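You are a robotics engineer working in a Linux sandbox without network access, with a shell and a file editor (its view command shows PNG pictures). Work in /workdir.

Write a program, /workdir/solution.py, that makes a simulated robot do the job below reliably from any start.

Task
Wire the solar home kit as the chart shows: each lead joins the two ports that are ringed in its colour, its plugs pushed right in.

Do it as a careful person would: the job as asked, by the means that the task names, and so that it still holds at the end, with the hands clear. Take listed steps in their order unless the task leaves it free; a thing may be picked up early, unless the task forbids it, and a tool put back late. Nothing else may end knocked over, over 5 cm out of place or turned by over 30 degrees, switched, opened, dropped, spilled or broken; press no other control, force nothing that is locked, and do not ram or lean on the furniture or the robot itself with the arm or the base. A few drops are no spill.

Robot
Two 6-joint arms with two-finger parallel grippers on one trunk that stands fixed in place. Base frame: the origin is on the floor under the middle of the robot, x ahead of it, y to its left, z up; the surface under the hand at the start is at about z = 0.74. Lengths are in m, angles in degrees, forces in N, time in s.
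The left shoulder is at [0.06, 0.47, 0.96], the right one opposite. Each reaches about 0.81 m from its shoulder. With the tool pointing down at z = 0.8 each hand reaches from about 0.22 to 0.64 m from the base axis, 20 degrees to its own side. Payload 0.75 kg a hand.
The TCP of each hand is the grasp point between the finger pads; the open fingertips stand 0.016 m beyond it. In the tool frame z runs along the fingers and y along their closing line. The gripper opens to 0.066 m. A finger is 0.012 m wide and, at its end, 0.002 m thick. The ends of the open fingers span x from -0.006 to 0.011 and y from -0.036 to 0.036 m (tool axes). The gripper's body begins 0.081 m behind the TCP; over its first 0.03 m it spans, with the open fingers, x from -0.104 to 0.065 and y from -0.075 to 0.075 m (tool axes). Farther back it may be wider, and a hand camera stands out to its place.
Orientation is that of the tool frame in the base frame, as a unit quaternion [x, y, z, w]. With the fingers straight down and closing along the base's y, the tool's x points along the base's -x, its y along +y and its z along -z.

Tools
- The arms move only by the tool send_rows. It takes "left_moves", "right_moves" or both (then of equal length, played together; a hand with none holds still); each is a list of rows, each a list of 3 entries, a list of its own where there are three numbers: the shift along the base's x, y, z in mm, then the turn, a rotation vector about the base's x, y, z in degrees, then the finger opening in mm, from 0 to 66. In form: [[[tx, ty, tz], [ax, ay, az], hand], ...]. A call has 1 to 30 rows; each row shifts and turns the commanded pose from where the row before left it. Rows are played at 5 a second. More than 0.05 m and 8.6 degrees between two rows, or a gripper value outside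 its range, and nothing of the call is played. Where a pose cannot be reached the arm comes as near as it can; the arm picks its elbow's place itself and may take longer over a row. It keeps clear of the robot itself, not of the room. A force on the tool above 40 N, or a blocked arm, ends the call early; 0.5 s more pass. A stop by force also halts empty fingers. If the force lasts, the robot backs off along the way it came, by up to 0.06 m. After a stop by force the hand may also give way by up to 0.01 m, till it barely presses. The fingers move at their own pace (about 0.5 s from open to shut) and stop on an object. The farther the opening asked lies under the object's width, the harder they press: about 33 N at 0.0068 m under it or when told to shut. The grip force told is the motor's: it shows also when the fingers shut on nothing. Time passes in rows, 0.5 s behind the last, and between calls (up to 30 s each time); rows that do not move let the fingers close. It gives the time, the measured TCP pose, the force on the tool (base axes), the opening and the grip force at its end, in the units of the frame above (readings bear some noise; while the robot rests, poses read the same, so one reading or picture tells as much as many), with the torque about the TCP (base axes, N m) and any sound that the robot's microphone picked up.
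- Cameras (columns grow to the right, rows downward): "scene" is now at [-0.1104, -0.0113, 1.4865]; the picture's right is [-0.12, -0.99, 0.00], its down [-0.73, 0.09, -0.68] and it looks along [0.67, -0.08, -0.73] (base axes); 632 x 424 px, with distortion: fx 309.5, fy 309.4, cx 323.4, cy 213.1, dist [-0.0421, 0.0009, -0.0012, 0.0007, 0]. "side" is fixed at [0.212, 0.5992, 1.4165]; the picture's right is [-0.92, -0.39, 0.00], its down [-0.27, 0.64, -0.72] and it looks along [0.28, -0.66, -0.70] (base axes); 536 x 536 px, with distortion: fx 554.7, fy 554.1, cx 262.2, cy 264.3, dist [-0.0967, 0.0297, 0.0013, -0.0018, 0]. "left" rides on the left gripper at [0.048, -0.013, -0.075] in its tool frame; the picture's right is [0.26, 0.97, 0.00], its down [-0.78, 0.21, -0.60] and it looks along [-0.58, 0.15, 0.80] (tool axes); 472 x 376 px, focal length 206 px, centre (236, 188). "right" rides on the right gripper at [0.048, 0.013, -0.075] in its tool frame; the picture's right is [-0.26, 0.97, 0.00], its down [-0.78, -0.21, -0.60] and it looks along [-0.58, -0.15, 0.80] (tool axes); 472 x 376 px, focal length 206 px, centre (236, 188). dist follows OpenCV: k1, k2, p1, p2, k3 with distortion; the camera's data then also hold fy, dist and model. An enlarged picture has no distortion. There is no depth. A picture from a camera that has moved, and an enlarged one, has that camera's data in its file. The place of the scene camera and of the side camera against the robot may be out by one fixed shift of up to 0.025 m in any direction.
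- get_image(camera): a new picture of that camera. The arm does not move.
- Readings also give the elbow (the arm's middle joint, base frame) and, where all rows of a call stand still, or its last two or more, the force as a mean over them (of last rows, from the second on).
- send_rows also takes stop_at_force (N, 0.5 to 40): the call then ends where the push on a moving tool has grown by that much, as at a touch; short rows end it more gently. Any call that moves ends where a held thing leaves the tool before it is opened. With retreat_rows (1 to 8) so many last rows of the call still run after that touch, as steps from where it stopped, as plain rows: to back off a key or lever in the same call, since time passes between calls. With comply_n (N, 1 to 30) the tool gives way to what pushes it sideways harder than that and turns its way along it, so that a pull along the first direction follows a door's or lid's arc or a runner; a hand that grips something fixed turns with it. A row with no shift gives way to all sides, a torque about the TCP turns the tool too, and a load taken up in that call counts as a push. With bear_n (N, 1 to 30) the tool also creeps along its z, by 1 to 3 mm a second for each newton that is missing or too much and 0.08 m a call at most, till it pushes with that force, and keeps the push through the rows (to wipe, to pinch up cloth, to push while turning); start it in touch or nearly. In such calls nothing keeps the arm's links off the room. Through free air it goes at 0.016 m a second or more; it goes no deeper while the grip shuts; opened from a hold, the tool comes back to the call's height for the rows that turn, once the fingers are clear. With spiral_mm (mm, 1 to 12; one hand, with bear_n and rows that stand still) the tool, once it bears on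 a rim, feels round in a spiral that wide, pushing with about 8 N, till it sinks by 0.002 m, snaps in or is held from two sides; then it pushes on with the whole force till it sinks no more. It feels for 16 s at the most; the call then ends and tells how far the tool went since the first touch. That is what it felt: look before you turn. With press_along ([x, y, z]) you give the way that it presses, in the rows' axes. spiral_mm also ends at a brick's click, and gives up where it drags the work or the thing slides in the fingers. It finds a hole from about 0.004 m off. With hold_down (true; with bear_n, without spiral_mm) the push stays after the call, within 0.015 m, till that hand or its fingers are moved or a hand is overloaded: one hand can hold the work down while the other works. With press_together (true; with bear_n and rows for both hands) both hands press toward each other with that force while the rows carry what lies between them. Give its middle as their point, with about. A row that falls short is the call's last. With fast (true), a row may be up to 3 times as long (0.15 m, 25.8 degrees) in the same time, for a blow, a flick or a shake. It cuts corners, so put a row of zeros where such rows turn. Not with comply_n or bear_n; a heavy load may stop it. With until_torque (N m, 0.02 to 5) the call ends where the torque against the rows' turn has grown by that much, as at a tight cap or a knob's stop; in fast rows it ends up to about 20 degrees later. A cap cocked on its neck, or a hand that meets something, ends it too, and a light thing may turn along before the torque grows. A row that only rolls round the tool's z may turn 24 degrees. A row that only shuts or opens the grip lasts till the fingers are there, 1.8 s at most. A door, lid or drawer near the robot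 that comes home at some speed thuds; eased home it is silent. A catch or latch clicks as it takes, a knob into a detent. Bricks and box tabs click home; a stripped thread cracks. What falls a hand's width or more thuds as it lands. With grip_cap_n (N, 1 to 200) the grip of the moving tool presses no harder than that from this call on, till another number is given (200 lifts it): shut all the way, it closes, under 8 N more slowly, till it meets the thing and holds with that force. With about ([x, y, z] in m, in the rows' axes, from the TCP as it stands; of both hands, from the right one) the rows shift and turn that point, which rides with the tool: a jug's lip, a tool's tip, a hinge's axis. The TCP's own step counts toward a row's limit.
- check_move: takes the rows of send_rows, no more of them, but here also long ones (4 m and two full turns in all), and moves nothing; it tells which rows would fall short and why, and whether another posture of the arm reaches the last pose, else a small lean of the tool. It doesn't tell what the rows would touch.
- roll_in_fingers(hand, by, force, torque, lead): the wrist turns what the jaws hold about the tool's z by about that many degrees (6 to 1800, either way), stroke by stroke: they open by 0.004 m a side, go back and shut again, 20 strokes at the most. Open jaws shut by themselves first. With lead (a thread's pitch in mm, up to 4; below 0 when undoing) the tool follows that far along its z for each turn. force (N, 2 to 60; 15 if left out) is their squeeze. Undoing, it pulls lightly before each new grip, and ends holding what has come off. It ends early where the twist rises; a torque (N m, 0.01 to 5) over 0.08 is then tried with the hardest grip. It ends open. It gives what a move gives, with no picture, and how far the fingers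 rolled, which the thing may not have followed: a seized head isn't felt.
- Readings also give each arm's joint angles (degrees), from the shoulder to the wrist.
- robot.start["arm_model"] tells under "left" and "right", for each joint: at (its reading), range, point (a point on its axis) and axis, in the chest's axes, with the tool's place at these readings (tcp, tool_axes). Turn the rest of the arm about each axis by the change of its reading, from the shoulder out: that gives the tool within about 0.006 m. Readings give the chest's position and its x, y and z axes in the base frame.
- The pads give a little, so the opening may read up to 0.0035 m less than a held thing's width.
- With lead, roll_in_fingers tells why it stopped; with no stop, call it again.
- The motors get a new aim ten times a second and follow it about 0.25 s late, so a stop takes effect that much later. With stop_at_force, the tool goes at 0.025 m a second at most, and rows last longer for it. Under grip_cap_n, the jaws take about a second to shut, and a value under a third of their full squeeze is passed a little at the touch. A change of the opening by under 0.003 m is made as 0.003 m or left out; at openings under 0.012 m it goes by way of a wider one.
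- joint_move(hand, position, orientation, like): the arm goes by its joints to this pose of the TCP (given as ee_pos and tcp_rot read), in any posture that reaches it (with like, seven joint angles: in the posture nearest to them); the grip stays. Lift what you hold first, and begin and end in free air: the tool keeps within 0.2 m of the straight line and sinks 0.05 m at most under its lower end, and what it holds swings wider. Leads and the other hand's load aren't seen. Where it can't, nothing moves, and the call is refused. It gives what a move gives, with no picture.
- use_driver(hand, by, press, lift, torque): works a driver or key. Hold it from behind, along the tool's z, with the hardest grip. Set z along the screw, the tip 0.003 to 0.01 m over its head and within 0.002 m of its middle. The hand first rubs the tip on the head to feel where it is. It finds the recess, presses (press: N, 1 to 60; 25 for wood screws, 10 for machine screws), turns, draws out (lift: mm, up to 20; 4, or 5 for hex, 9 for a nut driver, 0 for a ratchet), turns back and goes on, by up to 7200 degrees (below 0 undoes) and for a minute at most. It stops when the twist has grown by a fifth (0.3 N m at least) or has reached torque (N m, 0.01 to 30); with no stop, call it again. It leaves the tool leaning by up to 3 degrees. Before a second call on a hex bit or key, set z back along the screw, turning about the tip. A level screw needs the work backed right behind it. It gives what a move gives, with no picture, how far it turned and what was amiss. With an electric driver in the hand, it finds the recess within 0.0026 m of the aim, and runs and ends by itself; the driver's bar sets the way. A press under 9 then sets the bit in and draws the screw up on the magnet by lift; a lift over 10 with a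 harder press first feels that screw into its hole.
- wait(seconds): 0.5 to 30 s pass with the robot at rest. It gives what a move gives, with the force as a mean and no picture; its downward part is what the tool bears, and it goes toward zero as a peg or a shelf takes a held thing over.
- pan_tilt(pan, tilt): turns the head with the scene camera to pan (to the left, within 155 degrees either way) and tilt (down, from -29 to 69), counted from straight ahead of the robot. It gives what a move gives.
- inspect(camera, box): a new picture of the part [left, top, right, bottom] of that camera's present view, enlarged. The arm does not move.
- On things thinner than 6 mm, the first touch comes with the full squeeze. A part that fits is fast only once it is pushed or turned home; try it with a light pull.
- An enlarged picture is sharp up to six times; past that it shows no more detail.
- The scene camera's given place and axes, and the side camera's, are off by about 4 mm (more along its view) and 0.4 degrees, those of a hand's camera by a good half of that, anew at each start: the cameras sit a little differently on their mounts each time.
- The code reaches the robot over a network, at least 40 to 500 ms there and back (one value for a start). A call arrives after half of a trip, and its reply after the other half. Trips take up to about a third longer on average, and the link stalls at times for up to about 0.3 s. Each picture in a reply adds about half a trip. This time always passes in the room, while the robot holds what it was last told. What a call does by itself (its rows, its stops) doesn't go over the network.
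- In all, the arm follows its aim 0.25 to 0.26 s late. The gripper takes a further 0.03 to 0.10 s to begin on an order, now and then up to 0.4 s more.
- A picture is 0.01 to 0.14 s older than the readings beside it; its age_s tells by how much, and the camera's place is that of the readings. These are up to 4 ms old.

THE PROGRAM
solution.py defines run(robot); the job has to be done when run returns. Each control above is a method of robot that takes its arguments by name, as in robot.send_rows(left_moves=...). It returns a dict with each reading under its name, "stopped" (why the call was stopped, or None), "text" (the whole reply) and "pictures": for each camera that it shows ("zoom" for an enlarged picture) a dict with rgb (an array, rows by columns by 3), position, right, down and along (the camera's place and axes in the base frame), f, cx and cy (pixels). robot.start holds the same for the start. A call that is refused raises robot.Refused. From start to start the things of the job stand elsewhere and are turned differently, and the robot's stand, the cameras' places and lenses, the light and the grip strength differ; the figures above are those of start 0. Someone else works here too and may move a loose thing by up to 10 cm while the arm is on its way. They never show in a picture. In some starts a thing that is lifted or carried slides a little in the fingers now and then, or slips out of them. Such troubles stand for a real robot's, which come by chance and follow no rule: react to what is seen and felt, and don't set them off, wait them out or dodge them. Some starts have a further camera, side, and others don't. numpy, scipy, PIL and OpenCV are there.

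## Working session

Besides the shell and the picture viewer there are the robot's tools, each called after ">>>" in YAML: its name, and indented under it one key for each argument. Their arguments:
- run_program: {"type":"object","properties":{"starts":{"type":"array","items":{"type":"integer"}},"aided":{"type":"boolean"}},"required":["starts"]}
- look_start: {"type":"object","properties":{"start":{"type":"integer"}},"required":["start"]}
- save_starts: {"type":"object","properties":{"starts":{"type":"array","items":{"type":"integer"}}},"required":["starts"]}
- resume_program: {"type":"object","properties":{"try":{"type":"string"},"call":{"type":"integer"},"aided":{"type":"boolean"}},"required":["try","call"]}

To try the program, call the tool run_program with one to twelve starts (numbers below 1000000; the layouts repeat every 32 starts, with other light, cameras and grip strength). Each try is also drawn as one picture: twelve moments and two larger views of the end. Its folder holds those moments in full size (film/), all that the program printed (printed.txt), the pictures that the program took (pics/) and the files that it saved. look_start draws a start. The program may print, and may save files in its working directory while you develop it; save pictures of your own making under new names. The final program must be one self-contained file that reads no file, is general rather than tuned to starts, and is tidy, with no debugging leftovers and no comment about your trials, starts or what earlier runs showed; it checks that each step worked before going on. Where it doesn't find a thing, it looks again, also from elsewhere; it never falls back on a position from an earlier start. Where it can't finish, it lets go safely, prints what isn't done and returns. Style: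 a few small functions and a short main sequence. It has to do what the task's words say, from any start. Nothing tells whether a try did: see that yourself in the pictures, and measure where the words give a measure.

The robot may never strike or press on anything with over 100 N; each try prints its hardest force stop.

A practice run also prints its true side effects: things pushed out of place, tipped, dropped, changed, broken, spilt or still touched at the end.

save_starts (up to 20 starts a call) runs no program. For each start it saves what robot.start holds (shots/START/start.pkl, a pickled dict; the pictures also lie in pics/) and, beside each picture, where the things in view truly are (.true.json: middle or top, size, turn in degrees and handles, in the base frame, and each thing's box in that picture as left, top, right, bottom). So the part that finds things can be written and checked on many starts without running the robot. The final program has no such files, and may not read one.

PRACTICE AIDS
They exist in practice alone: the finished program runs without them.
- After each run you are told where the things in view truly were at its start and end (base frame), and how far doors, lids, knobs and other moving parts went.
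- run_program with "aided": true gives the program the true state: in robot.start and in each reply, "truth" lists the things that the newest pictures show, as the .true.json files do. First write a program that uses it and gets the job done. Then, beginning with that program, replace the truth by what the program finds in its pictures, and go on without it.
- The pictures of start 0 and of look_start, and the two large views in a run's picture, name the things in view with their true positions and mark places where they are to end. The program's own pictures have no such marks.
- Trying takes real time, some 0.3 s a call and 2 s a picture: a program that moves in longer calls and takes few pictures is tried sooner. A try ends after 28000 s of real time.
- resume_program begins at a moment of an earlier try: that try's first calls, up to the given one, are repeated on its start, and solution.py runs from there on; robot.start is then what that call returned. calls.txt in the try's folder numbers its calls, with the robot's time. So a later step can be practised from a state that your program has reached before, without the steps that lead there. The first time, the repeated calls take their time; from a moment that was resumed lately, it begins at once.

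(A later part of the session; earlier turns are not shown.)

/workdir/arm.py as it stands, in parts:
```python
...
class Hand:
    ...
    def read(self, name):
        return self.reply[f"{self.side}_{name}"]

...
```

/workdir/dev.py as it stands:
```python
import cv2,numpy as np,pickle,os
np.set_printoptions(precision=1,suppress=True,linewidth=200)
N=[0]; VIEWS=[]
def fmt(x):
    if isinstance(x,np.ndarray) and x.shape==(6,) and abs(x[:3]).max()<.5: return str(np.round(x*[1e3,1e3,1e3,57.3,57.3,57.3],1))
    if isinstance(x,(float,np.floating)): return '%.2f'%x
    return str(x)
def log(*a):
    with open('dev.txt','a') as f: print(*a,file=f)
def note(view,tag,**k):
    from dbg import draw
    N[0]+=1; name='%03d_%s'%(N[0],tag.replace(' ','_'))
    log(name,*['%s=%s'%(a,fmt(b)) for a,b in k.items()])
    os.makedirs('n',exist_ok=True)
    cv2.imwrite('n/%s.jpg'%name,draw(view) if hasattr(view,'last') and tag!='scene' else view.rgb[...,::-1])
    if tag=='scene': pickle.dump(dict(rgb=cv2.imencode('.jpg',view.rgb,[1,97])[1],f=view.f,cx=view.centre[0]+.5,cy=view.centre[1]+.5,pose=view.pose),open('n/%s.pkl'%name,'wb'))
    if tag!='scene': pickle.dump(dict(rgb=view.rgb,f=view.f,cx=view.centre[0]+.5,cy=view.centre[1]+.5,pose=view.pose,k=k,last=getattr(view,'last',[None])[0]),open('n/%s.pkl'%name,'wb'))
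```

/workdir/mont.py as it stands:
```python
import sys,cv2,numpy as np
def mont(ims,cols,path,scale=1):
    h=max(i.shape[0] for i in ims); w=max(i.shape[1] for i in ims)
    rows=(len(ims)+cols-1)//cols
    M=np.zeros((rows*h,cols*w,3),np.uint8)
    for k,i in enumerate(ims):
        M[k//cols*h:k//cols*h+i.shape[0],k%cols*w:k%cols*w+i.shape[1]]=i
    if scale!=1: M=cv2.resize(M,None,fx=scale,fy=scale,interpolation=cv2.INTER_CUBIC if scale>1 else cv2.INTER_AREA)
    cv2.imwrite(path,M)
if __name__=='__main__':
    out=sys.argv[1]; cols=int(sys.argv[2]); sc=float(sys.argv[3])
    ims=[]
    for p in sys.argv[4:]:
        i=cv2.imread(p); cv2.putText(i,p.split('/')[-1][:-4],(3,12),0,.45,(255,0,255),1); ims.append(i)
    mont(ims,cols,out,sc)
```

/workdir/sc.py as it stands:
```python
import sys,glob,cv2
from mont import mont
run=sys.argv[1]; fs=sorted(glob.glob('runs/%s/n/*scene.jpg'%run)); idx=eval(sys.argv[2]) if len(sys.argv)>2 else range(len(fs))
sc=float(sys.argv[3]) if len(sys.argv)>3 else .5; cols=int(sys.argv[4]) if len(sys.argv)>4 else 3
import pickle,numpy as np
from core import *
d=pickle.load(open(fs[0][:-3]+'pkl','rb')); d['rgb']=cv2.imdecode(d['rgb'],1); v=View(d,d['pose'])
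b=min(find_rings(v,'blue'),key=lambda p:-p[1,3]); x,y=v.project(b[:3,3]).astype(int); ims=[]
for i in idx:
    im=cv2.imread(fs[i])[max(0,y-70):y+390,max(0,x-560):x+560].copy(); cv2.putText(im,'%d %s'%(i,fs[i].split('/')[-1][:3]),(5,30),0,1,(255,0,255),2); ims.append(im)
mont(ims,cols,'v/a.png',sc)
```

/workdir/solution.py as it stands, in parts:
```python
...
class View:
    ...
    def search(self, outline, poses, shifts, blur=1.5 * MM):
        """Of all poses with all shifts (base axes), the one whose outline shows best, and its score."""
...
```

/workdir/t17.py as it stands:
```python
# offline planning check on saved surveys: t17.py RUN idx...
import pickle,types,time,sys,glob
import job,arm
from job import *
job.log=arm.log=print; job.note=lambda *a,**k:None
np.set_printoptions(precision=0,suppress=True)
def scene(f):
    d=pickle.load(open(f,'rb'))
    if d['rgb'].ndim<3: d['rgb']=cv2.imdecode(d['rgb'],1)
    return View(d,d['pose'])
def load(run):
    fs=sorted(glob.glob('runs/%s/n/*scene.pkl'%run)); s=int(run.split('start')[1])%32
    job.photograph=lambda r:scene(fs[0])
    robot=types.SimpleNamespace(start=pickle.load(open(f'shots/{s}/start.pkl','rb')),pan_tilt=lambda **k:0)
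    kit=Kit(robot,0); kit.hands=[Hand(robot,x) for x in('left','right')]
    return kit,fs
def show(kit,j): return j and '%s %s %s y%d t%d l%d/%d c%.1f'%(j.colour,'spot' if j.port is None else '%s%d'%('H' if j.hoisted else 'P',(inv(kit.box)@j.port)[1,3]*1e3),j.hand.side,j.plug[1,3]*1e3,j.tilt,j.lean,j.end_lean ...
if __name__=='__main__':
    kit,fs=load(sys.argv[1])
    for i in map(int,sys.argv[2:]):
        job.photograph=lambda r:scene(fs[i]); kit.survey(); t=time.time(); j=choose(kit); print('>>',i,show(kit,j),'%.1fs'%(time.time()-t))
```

```bash
cd /workdir
mkdir -p v2 && cp core.py arm.py job.py v2/
cat > final.sh <<'E'
#!/bin/bash
cd /workdir
python3 - <<'P'
import re
parts=[]
for f in ('core.py','arm.py','job.py'):
    lines=[l for l in open(f).read().split('\n') if not re.match(r'\s*(log\(|note\(|self\.last =|from (core|arm|job) import)',l)]
    parts.append('\n'.join(lines).strip('\n'))
open('solution.py','w').write('\n\n\n'.join(parts)+'\n')
P
python3 -m py_compile solution.py && wc -l solution.py && grep -n "log(\|note(\|fmt(" solution.py
E
chmod +x final.sh; ./final.sh; python3 sc.py 022_start58 "range(0,8)" 0.55 3; cp v/a.png v/b.png; python3 sc.py 022_start60 "range(0,12)" 0.55 3; sed -n '/^JOB white right 10 24/,/^JOB white right 20/p' runs/022_start45/dev.txt | grep -v nudge | cut -c1-150 | head -70
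```

```text
1071 solution.py
168:        least, warmth = np.minimum(np.minimum(r, g), b), np.log((r + 20) / (b + 20))
169:        return least / 120 if flat else 0.9 * np.log(least + 20) + 3 * np.minimum(warmth - np.median(warmth), 0.1)
171:        return -np.log(top + 20)
JOB white right 10 24 port -282 0  c10.9
018_plug score=0.99 seen=0.99 at=[ 3.4 -3.5 -1.7 -0.8 -1.1  0.5] z=744.36
019_plug score=0.98 seen=1.00 at=[ 0.1 -0.3 -0.5 -0.4 -0.3 -0.1] z=743.91
020_plug score=0.98 seen=1.00 at=[ 0.2  0.4 -0.2 -0.2  0.1 -0.1] z=743.72
  down [-0.2  0.  -1.5 -0.3  0.1  0. ] [-7.4, -9.4, 3.6]
  shut 0.0163 31.1
021_held score=0.80 seen=0.60 at=[-1.1 -0.4 -0.3 -0.  -0.2  0. ]
022_held score=0.80 seen=0.60 at=[ 0.1 -0.  -0.  -0.  -0.9 -0. ]
023_held score=0.86 seen=0.66 at=[ 0.1 -0.1 -0.3 -0.  -1.1  0.1]
024_port score=1.00 seen=1.00 at=[-1.7 -4.7 -0.1  0.   0.  -0. ]
  gap 24 [-23.1   3.3   0.5   0.3  -0.9  -0. ]
025_held score=0.84 seen=0.64 at=[-0.2 -0.  -0.5  0.   3.8 -0.3]
026_port score=0.98 seen=0.94 at=[ 0.1  0.2 -0.2 -0.  -0.  -0. ]
  gap 14 [-12.8   1.5   0.7   0.    3.6  -0.2]
027_held score=0.81 seen=0.56 at=[-0.1  0.  -0.1  0.   0.1  0.1]
028_port score=0.63 seen=0.69 at=[ 0.1 -0.7 -0.2 -0.  -0.  -0. ]
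  gap 8 [-9.  -0.1 -0.9 -0.3  0.5  0.3]
029_held score=0.85 seen=0.64 at=[ 0.3  0.1  0.8 -0.  -3.8  0.4]
030_port score=0.62 seen=0.57 at=[-0.3  0.4  0.3 -0.  -0.  -0. ]
  gap 4.5 [-4.  -0.   2.5 -0.1 -3.3  0.7]
031_held score=0.79 seen=0.57 at=[-0.1  0.1  0.  -0.  -0.   0.3]
032_port score=0.55 seen=0.57 at=[ 0.1  0.4  0.1 -0.  -0.   0. ]
  gap 2.5 [-2.5 -0.7 -1.2 -0.1 -0.2  0.1]
033_held score=0.81 seen=0.60 at=[-0.3 -0.   0.2  0.  -4.   0.4]
034_port score=0.56 seen=0.62 at=[-0.2 -0.5 -0.4 -0.  -0.  -0. ]
  gap 2 [-2.7  0.7  1.9 -0.2 -4.1  0.5]
035_held score=0.80 seen=0.57 at=[ 0.1  0.  -0.  -0.   2.1 -0.1]
036_port score=0.63 seen=0.64 at=[ 0.6 -0.  -0.2 -0.  -0.  -0. ]
  gap 2 [-2.7  0.8 -0.5  0.2  2.1  0.2]
037_held score=0.80 seen=0.58 at=[-0.1  0.  -0.   0.  -4.2  0.5]
038_port score=0.55 seen=0.61 at=[-0.8  0.2  0.2  0.   0.  -0. ]
  gap 2 [-1.8  0.6  1.4  0.2 -2.   0.7]
  push 0 [ 1.8  0.   1.4  0.3 -2.   0.7] [-2.3, -1.0, 0.6] False
  push 3 [ 2.1 -0.3 -1.4 -0.1  1.2 -0.4] [-6.8, -3.0, 2.1] False
  push 6 [ 2.2 -0.3 -1.3 -0.1  0.9 -0.2] [-5.9, 3.6, 2.0] False
  push 9 [ 2.2  0.1 -1.1 -0.1  0.5 -0.2] [-13.6, 2.3, 1.3] False
  push 12 [ 2.8 -0.3 -1.5 -0.2  0.3 -0.2] [-9.5, 9.1, 3.7] False
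  push 15 [ 2.7 -0.8 -1.9 -0.3  0.1  0. ] [-14.7, 10.1, 3.5] False
  push 18 [ 3.4 -0.6 -1.8 -0.3 -0.1  0. ] [-13.9, 12.2, 3.3] False
STOP stopped in row 2 (right hand): the arm was blocked; the commanded pose is now the measured one
  push 21 [ 2.3  0.1 -2.2 -0.2 -0.1  0.3] [3.7, 3.6, 0.5] False
039_held score=0.75 seen=0.59 at=[-0.  -0.3 -1.2 -0.   2.9 -1.1]
040_port score=0.92 seen=0.89 at=[-0.1  0.2 -0.2 -0.  -0.  -0. ]
  gap 13 [-10.2   0.5  -5.1  -0.4   3.1  -1.3]
041_held score=0.84 seen=0.61 at=[ 0.2 -0.1 -0.4 -0.   0.2 -0.2]
042_port score=0.85 seen=0.86 at=[ 0.2 -0.3  0.6  0.   0.  -0. ]
  gap 8 [-8.   0.5 -0.2  0.2  0.5 -0.2]
043_held score=0.82 seen=0.60 at=[ 0.1  0.  -0.  -0.   0.2  0.1]
044_port score=0.57 seen=0.64 at=[ 0.6 -0.1 -0.4 -0.  -0.  -0. ]
  gap 4.5 [-3.7 -0.1  0.1  0.2  0.6 -0.2]
045_held score=0.85 seen=0.61 at=[-0.3  0.1  0.3  0.  -5.3  0.7]
046_port score=0.61 seen=0.65 at=[ 0.1  0.4  0.3  0.   0.  -0. ]
  gap 2.5 [-3.1  1.   3.2  0.6 -4.8  0.6]
047_held score=0.80 seen=0.51 at=[-0.4 -0.2  0.5  0.  -8.2  0. ]
048_port score=0.61 seen=0.59 at=[ 0.4 -0.2 -0.3 -0.  -0.  -0. ]
  gap 2 [-3.3 -0.8  5.2 -0.  -8.3 -0.1]
049_held score=0.89 seen=0.58 at=[-0.3 -0.1 -1.3  0.   2.5  0.2]
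050_port score=0.80 seen=0.85 at=[-0.3 -0.3 -0.7 -0.  -0.  -0. ]
  gap 2 [-1.6  0.9 -2.1 -0.2  2.4 -0. ]
051_held score=0.92 seen=0.62 at=[ 0.2 -0.1 -0.7 -0.   0.1  0.5]
052_port score=0.81 seen=0.80 at=[-0.   0.3 -0.1  0.  -0.  -0. ]
  gap 2 [-2.2  0.  -0.8 -0.7  2.8  0.6]
  push 0 [ 1.5 -0.3 -0.4 -0.5  2.8  0.6] [-5.3, -3.4, 0.8] False
  push 3 [ 1.5 -0.3 -8.5 -0.3 -1.  -0.2] [6.0, 8.5, -3.1] False
  push 6 [ 2.2 -2.1 -7.6 -0.5 -1.   0.2] [0.2, 7.6, -4.8] False
  push 9 [ 5.4 -2.7 -0.9 -0.3 -0.5 -0.5] [-5.6, 4.9, -2.8] False
  push 12 [ 8.8 -2.3  1.   0.  -0.5  0.9] [-12.9, 3.0, -3.4] False
  push 15 [11.4  0.4  6.5  0.1 -0.4  0.9] [-21.4, 1.3, -2.3] False
STOP stopped in row 2 (right hand): the arm was blocked (hand on something outside); the commanded pose is now the measured one
  push 18 [10.5  1.6  5.2  0.2  0.1  1. ] [4.4, 3.1, -0.4] False
```

View /workdir/v/b.png

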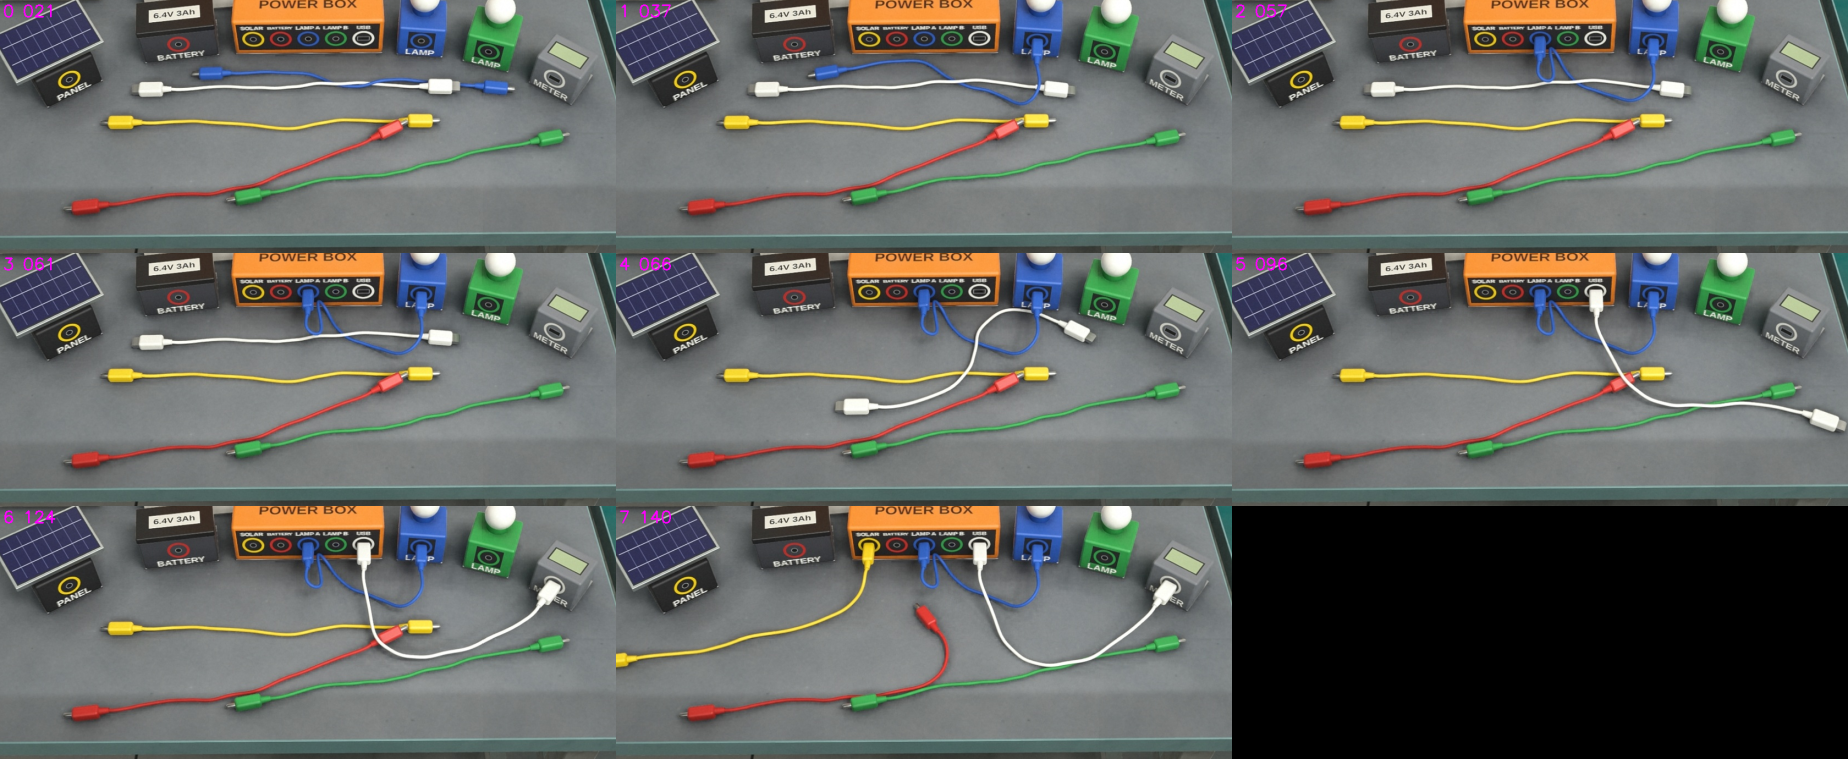

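View /workdir/v/a.png

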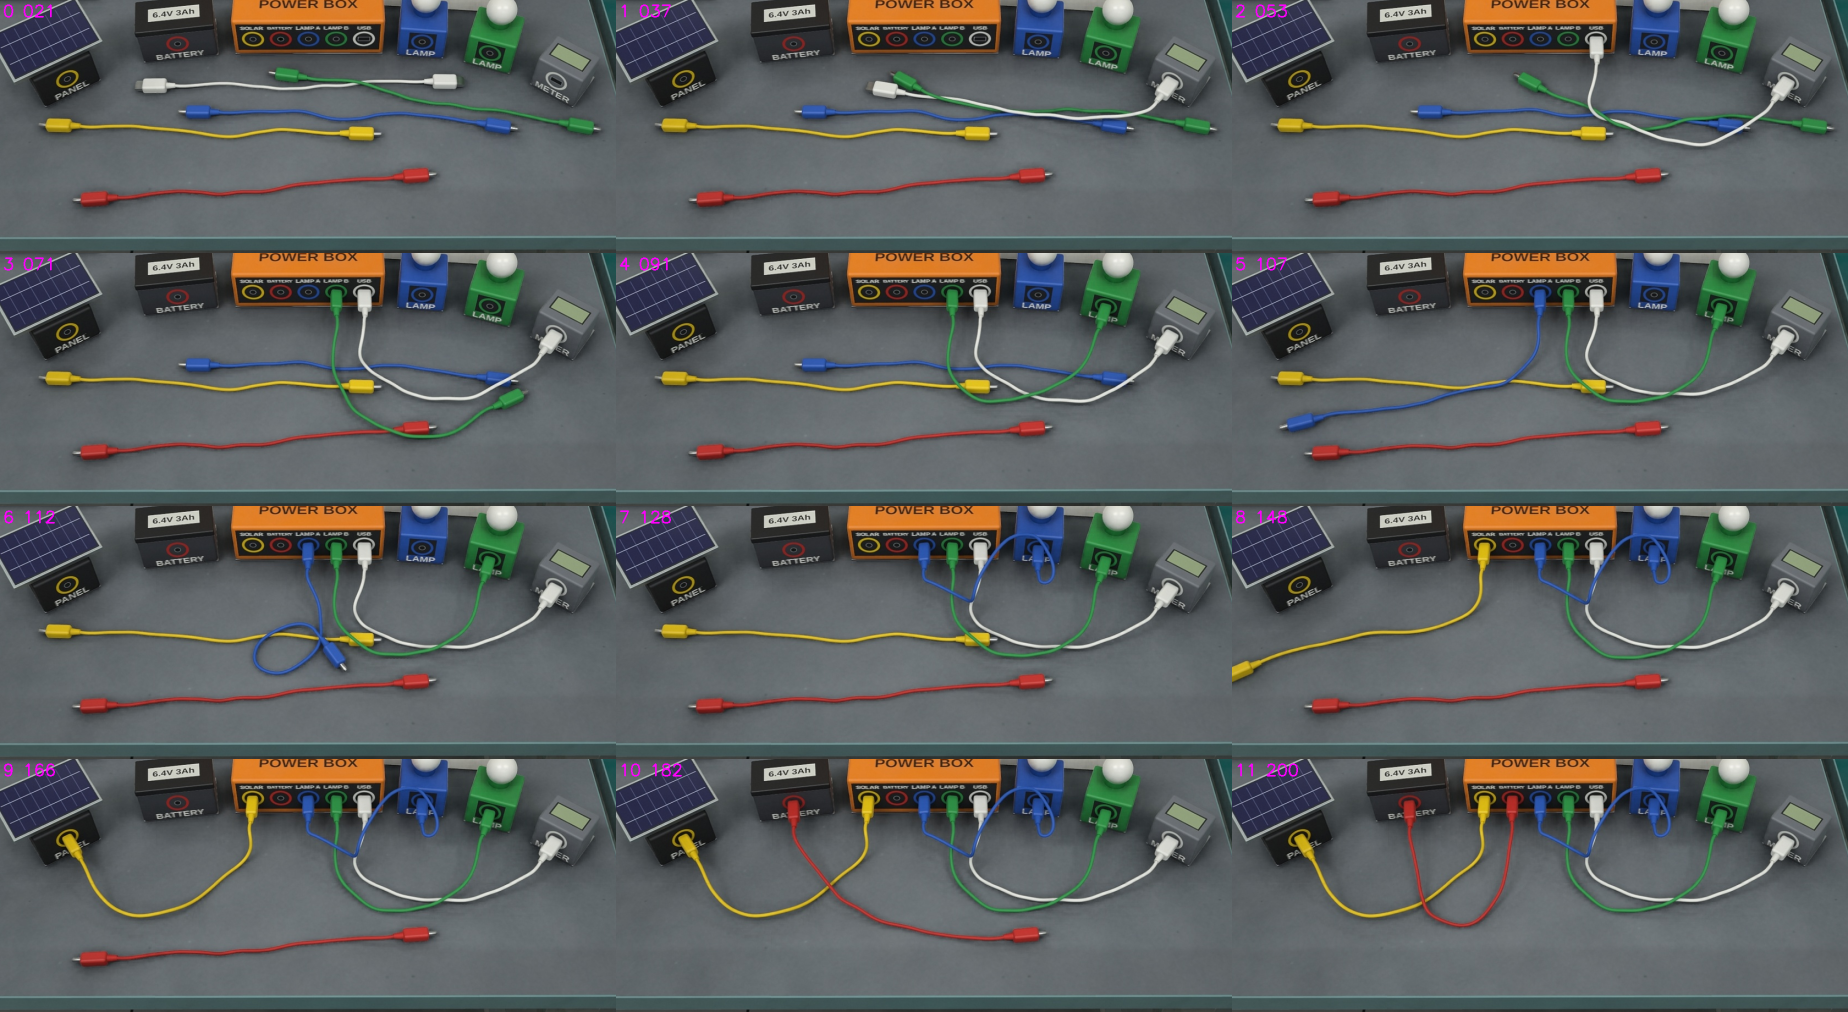

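>>> run_program:
  starts: [62]

```text
start 62: the program ran to its end; ended at 596 s after 524 calls; force stops 0; side effects: none; picture: runs/023_start62/film.png
truly, at the start (base frame, m): yellow test lead middle [0.385, 0.157, 0.743]; yellow plug middle [0.388, 0.328, 0.746], turned -1.0 degrees; yellow plug middle [0.381, -0.013, 0.746], turned 179.0 degrees; red test lead middle [0.293, 0.158, 0.743]; red plug middle [0.293, 0.329, 0.746], turned 0.0 degrees; red plug middle [0.292, -0.013, 0.746], turned 180.0 degrees; blue test lead middle [0.405, 0.028, 0.743]; blue plug middle [0.416, 0.198, 0.746], turned -4.0 degrees; blue plug middle [0.392, -0.143, 0.746], turned 176.0 degrees; green test lead middle [0.348, -0.027, 0.743]; green plug middle [0.355, 0.144, 0.746], turned -3.0 degrees; green plug middle [0.339, -0.197, 0.746], turned 177.0 degrees; white test lead middle [0.466, 0.099, 0.743]; white plug middle [0.465, 0.269, 0.746], turned 0.0 degrees; white plug middle [0.467, -0.072, 0.746], turned -180.0 degrees; wiring chart middle [0.686, 0.109, 0.904], turned -88.0 degrees
truly, at the end (base frame, m): yellow test lead middle [0.387, 0.21, 0.756]; yellow plug middle [0.488, 0.134, 0.772], turned -90.0 degrees; yellow plug middle [0.43, 0.334, 0.772], turned -56.0 degrees; red test lead middle [0.394, 0.156, 0.756]; red plug middle [0.481, 0.22, 0.772], turned -82.0 degrees; red plug middle [0.487, 0.101, 0.772], turned -91.0 degrees; blue test lead middle [0.4, 0.011, 0.757]; blue plug middle [0.482, -0.066, 0.772], turned -96.0 degrees; blue plug middle [0.488, 0.068, 0.772], turned -91.0 degrees; green test lead middle [0.393, -0.04, 0.758]; green plug middle [0.488, 0.035, 0.771], turned -90.0 degrees; green plug middle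 [0.466, -0.141, 0.772], turned -110.0 degrees; white test lead middle [0.385, -0.078, 0.756]; white plug middle [0.487, 0.002, 0.772], turned -90.0 degrees; white plug middle [0.425, -0.207, 0.772], turned -128.0 degrees; lantern cell middle [0.301, -0.531, 0.756], turned -90.0 degrees
```

```bash
cd /workdir && cp solution.py fallback_v2.py; sed -n '/^JOB white right 10 8/,/^JOB white left/p' runs/022_start58/dev.txt | cut -c1-200; python3 mont.py v/a.png 3 1.1 runs/022_start58/n/05[89]*.jpg runs/022_start58/n/060*.jpg runs/022_start45/n/02[015]*.jpg; python3 - <<'E'
import glob,re,numpy as np
for r in sorted(glob.glob('/workdir/runs/02[012]*')):
    first=True
    for l in open(r+'/dev.txt'):
        if l.startswith('JOB'): first=True; job=l.strip(); pushed=False
        if l.startswith('  push'): pushed=True
        if '_held' in l:
            a=np.array(re.search(r'at=\[(.*?)\]',l)[1].split(),float)
            if (np.linalg.norm(a[:3])>(3.5 if first else 2)) and not pushed and '020' not in r: print(r[-7:],job[4:30],'first' if first else '',l.strip())
            first=False
E
```

```text
JOB white right 10 8 port -66 0 H c20.6
058_plug score=0.80 seen=0.52 at=[ 6.7  0.7  1.4  2.3  0.9 -4.4] z=747.45
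059_plug score=0.80 seen=0.68 at=[-3.8 -0.7  4.7 16.4  3.   4.8] z=752.17
060_plug score=0.67 seen=0.65 at=[-0.3 -0.3 -0.5  4.4  0.6  0. ] z=751.56
  down [ 0.2 -1.9  0.5  0.  -0.2 -0.4] [0.6, 1.5, 1.9]
    nudge want [ 1.8 -0.3  0.8] cmd [3.6 1.9 3.3] miss [-0.7 -0.2 -0.7] dq [-0.1  0.3 -0.8  0.   0.8 -0.4] [-0.1  0.3 -0.6  0.   0.6 -0.3]
  down [-0.1 -0.8  0.6  0.1 -0.5 -0.6] [-5.2, -6.4, 0.6]
  shut 0.0 25.4
TROUBLE carry the fingers have not closed on the white plug alone
in b1:0.8 b-1:0.7
loose y:399,237,90,c0.0 y:402,-103,-89,c2.9 r:290,255,97,c0.0 g:302,86,102,c5.9 g:378,-247,-76,c0.0 w:455,-131,-96,c3.1 w:448,209,91,c0.0
061_scene
  way [-145.   70.] 113
JOB white left 30 0 spot  c21.0
start13 green right 20 0 port -212 first 160_held score=0.94 seen=0.67 at=[ 2.6  0.8 -3.2 -0.1  6.3 -0.2]
_start3 blue right 20 0 port -135  first 077_held score=0.99 seen=0.73 at=[ 2.8  0.7 -2.9 -0.   5.4  0.2]
start45 red left 20 0 port 155 0   first 194_held score=0.83 seen=0.63 at=[ 3.2 -0.8 -3.2  0.   5.9  1.1]
start45 green right 20 0 port -212 first 210_held score=0.95 seen=0.66 at=[ 1.9  0.8 -3.1 -0.1  8.   0.4]
start56 blue right 20 0 port -134  first 075_held score=0.95 seen=0.66 at=[ 2.2  0.7 -3.2 -0.   7.3 -0.6]
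start56 red left 20 0 port 155 0   first 113_held score=0.98 seen=0.72 at=[ 2.8 -0.9 -3.   0.1  6.6  0.1]
start58 red left 20 0 port 154 0   first 178_held score=0.92 seen=0.79 at=[ 3.1 -0.8 -2.7  0.   6.2  0.4]
start60 blue left 20 0 spot  c8.5 first 111_held score=0.93 seen=0.68 at=[ 2.3 -0.6 -2.7  0.   5.4  1.1]
start60 yellow left 30 0 port 66 0 first 132_held score=0.89 seen=0.80 at=[ 3.5 -0.2 -2.1  0.1  2.2  0.1]
```

View /workdir/v/a.png

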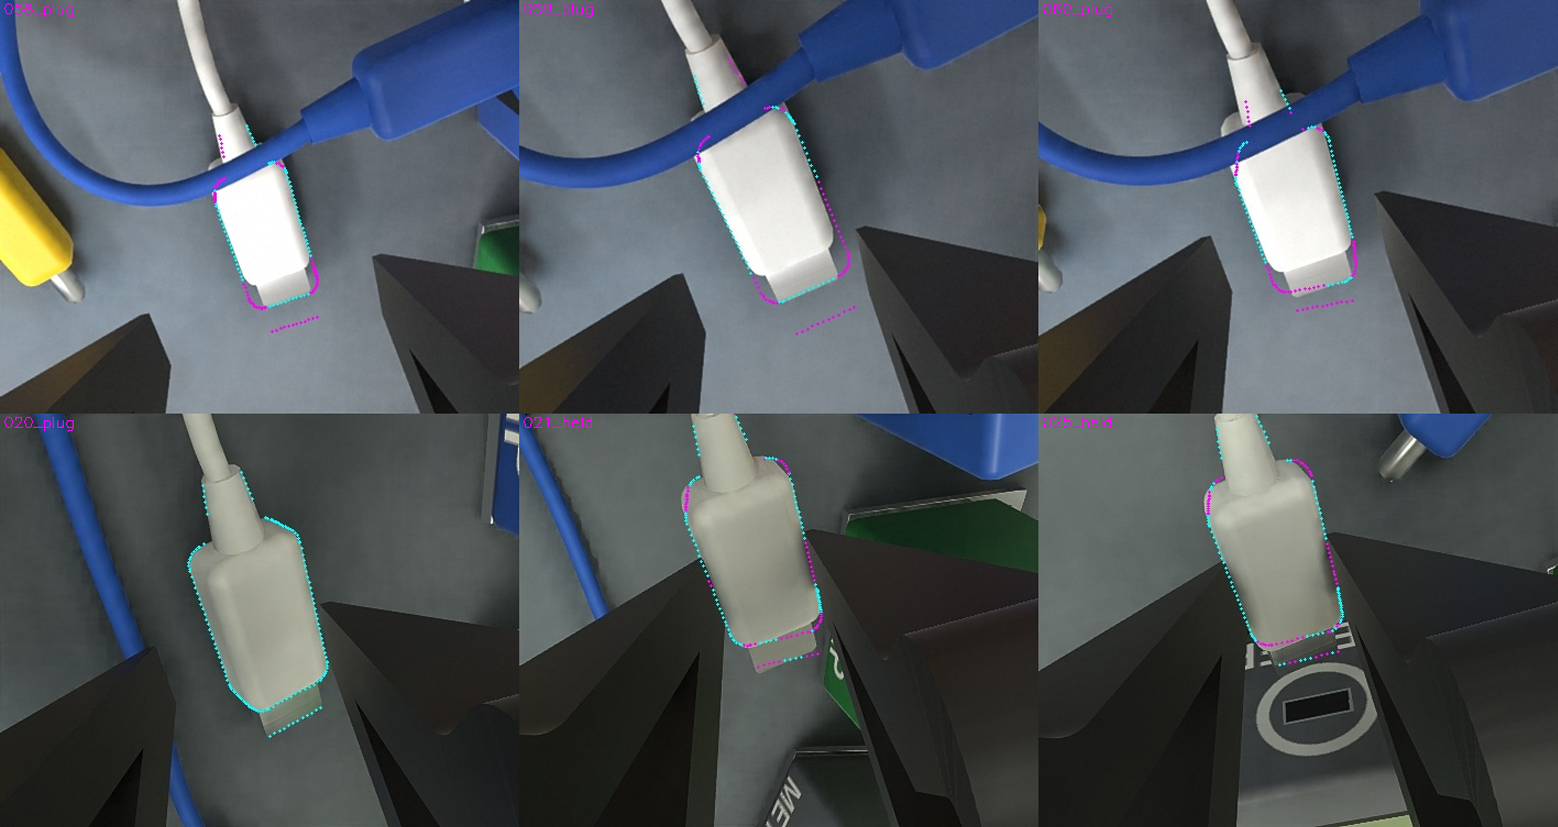

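```bash
cd /workdir && python3 mont.py v/a.png 4 1.0 runs/021_start13/n/16[01]_held.jpg runs/021_start3/n/07[78]_held.jpg runs/022_start45/n/19[45]_held.jpg runs/022_start56/n/11[34]_held.jpg runs/022_start58/n/17[89]_held.jpg runs/022_start60/n/13[23]_held.jpg; grep -A3 "160_held" runs/021_start13/dev.txt | cut -c1-150; grep -A3 "194_held" runs/022_start45/dev.txt | cut -c1-150
```

```text
160_held score=0.94 seen=0.67 at=[ 2.6  0.8 -3.2 -0.1  6.3 -0.2]
161_held score=0.71 seen=0.61 at=[ 0.7 -0.  -0.7 -0.  -0.5 -0. ]
162_held score=0.76 seen=0.64 at=[ 0.6 -0.2 -0.3 -0.1 -2.2 -0. ]
163_port score=0.58 seen=0.57 at=[-0.9 -2.3  0.3  0.   0.  -0. ]
194_held score=0.83 seen=0.63 at=[ 3.2 -0.8 -3.2  0.   5.9  1.1]
195_held score=0.78 seen=0.71 at=[ 0.7  0.2 -0.5  0.1 -1.1  0.6]
196_held score=0.81 seen=0.74 at=[ 0.5  0.  -0.5  0.1 -1.2 -0.5]
197_port score=0.69 seen=0.65 at=[ 0.5 -0.2  0.8  0.   0.  -0. ]
```

View /workdir/v/a.png

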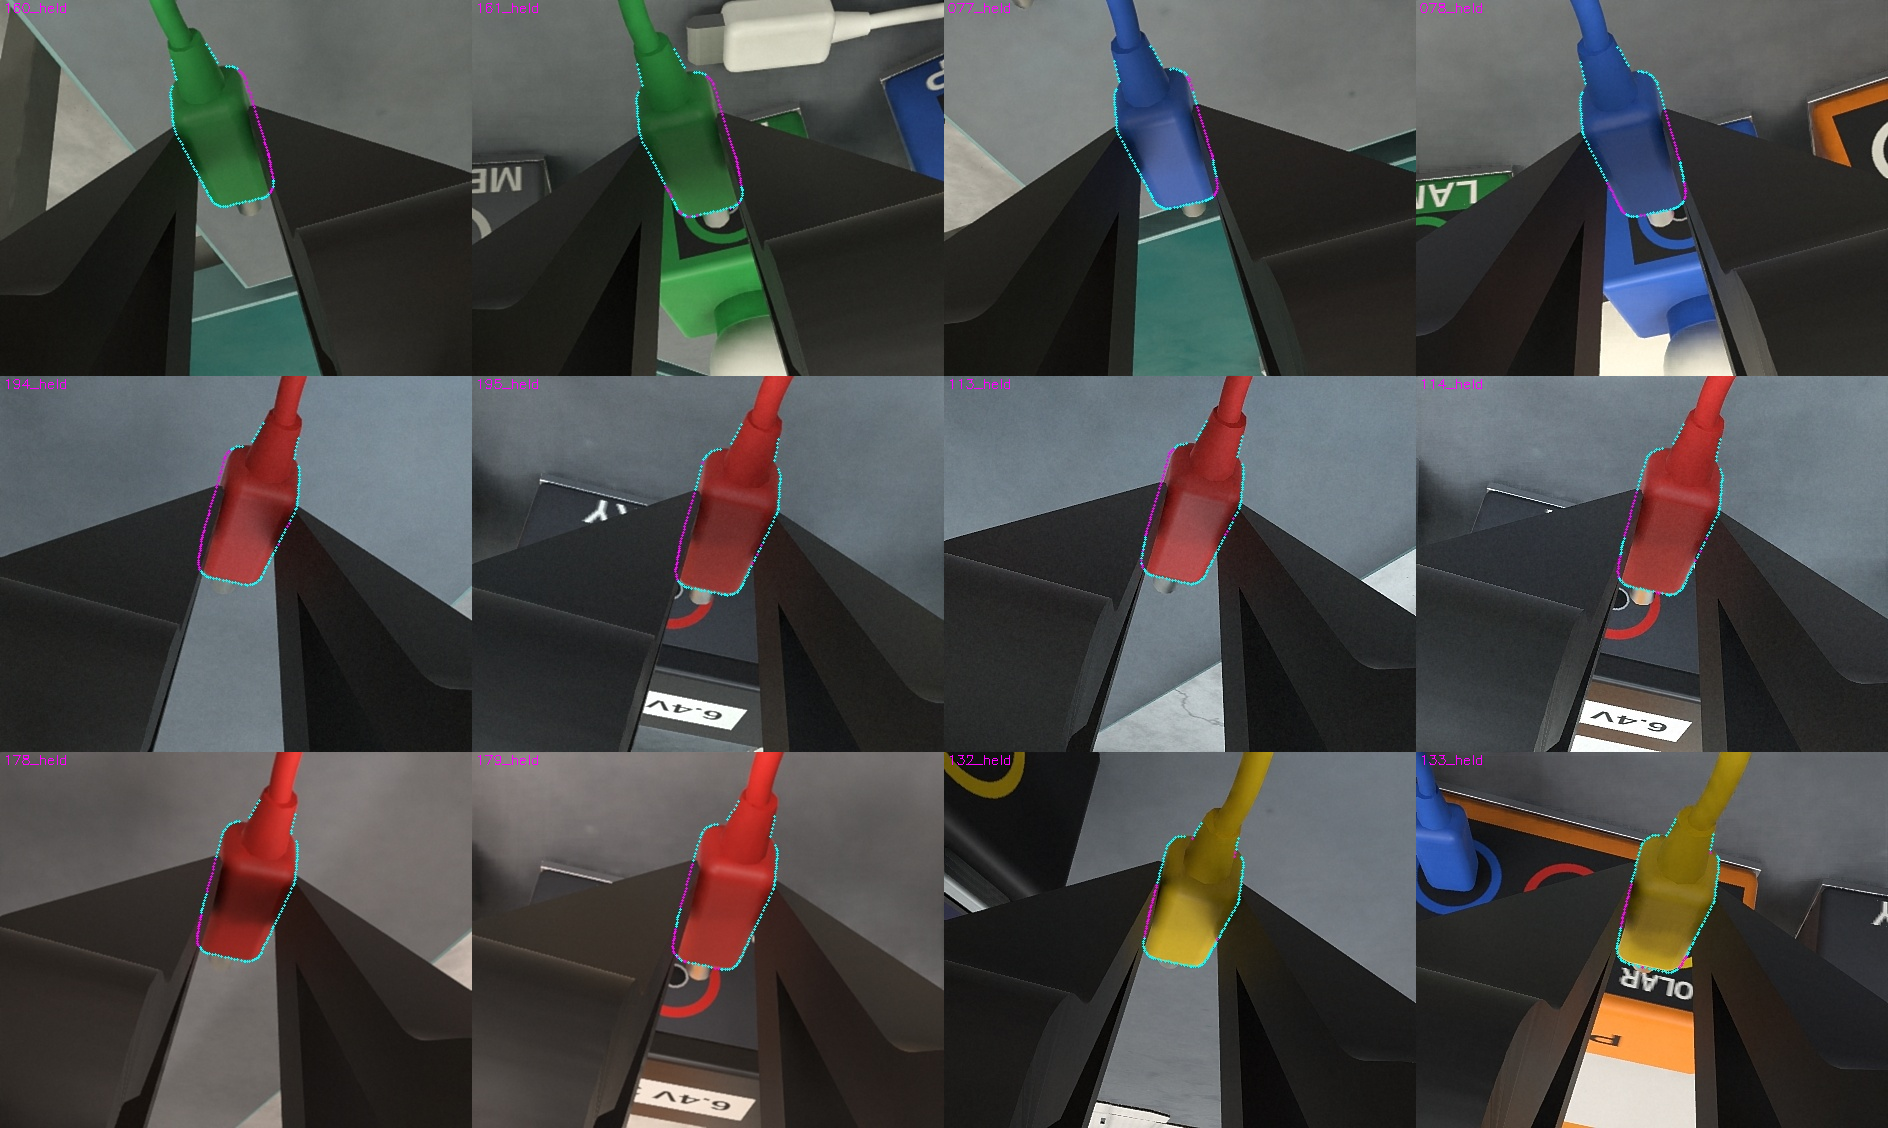

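```bash
cd /workdir && ls && wc -l core.py arm.py job.py solution.py && cat build.sh final.sh
```

```text
__pycache__
arm.py
arm_v1.py
build.sh
cal1.py
cal2.py
core.py
core_v1.py
crop.py
dbg.py
dev.py
devlib.py
dims.py
exp.py
expbase.py
fallback_v2.py
final.sh
heldset.py
id2.pkl
job.py
job_norun.py
job_v1.py
kin.py
layouts.pkl
mont.py
mosaics.pkl
pics
runs
sc.py
shots
solution.py
st.py
start0
summ.py
t0.py
t1.py
t10.py
t11.py
t12.py
t13.py
t14.py
t15.py
t16.py
t17.py
t18.py
t19.py
t2.py
t20.py
t21.py
t22.py
t3.py
t4.py
t5.py
t6.py
t7.py
t8.py
t9.py
v
v1_dev.py
v2
vis.py
   335 core.py
   227 arm.py
   534 job.py
  1071 solution.py
  2167 total
#!/bin/bash
cd /workdir
( cat core.py; echo; echo "import sys; sys.path.insert(0,'/workdir')"; echo "from dev import *"; for f in "$@"; do grep -v '^from \(core\|arm\|job\) import' $f; echo; done ) > solution.py
python3 -m py_compile solution.py
#!/bin/bash
cd /workdir
python3 - <<'P'
import re
parts=[]
for f in ('core.py','arm.py','job.py'):
    lines=[l for l in open(f).read().split('\n') if not re.match(r'\s*(log\(|note\(|self\.last =|from (core|arm|job) import)',l)]
    parts.append('\n'.join(lines).strip('\n'))
open('solution.py','w').write('\n\n\n'.join(parts)+'\n')
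P
python3 -m py_compile solution.py && wc -l solution.py && grep -n "log(\|note(\|fmt(" solution.py
```

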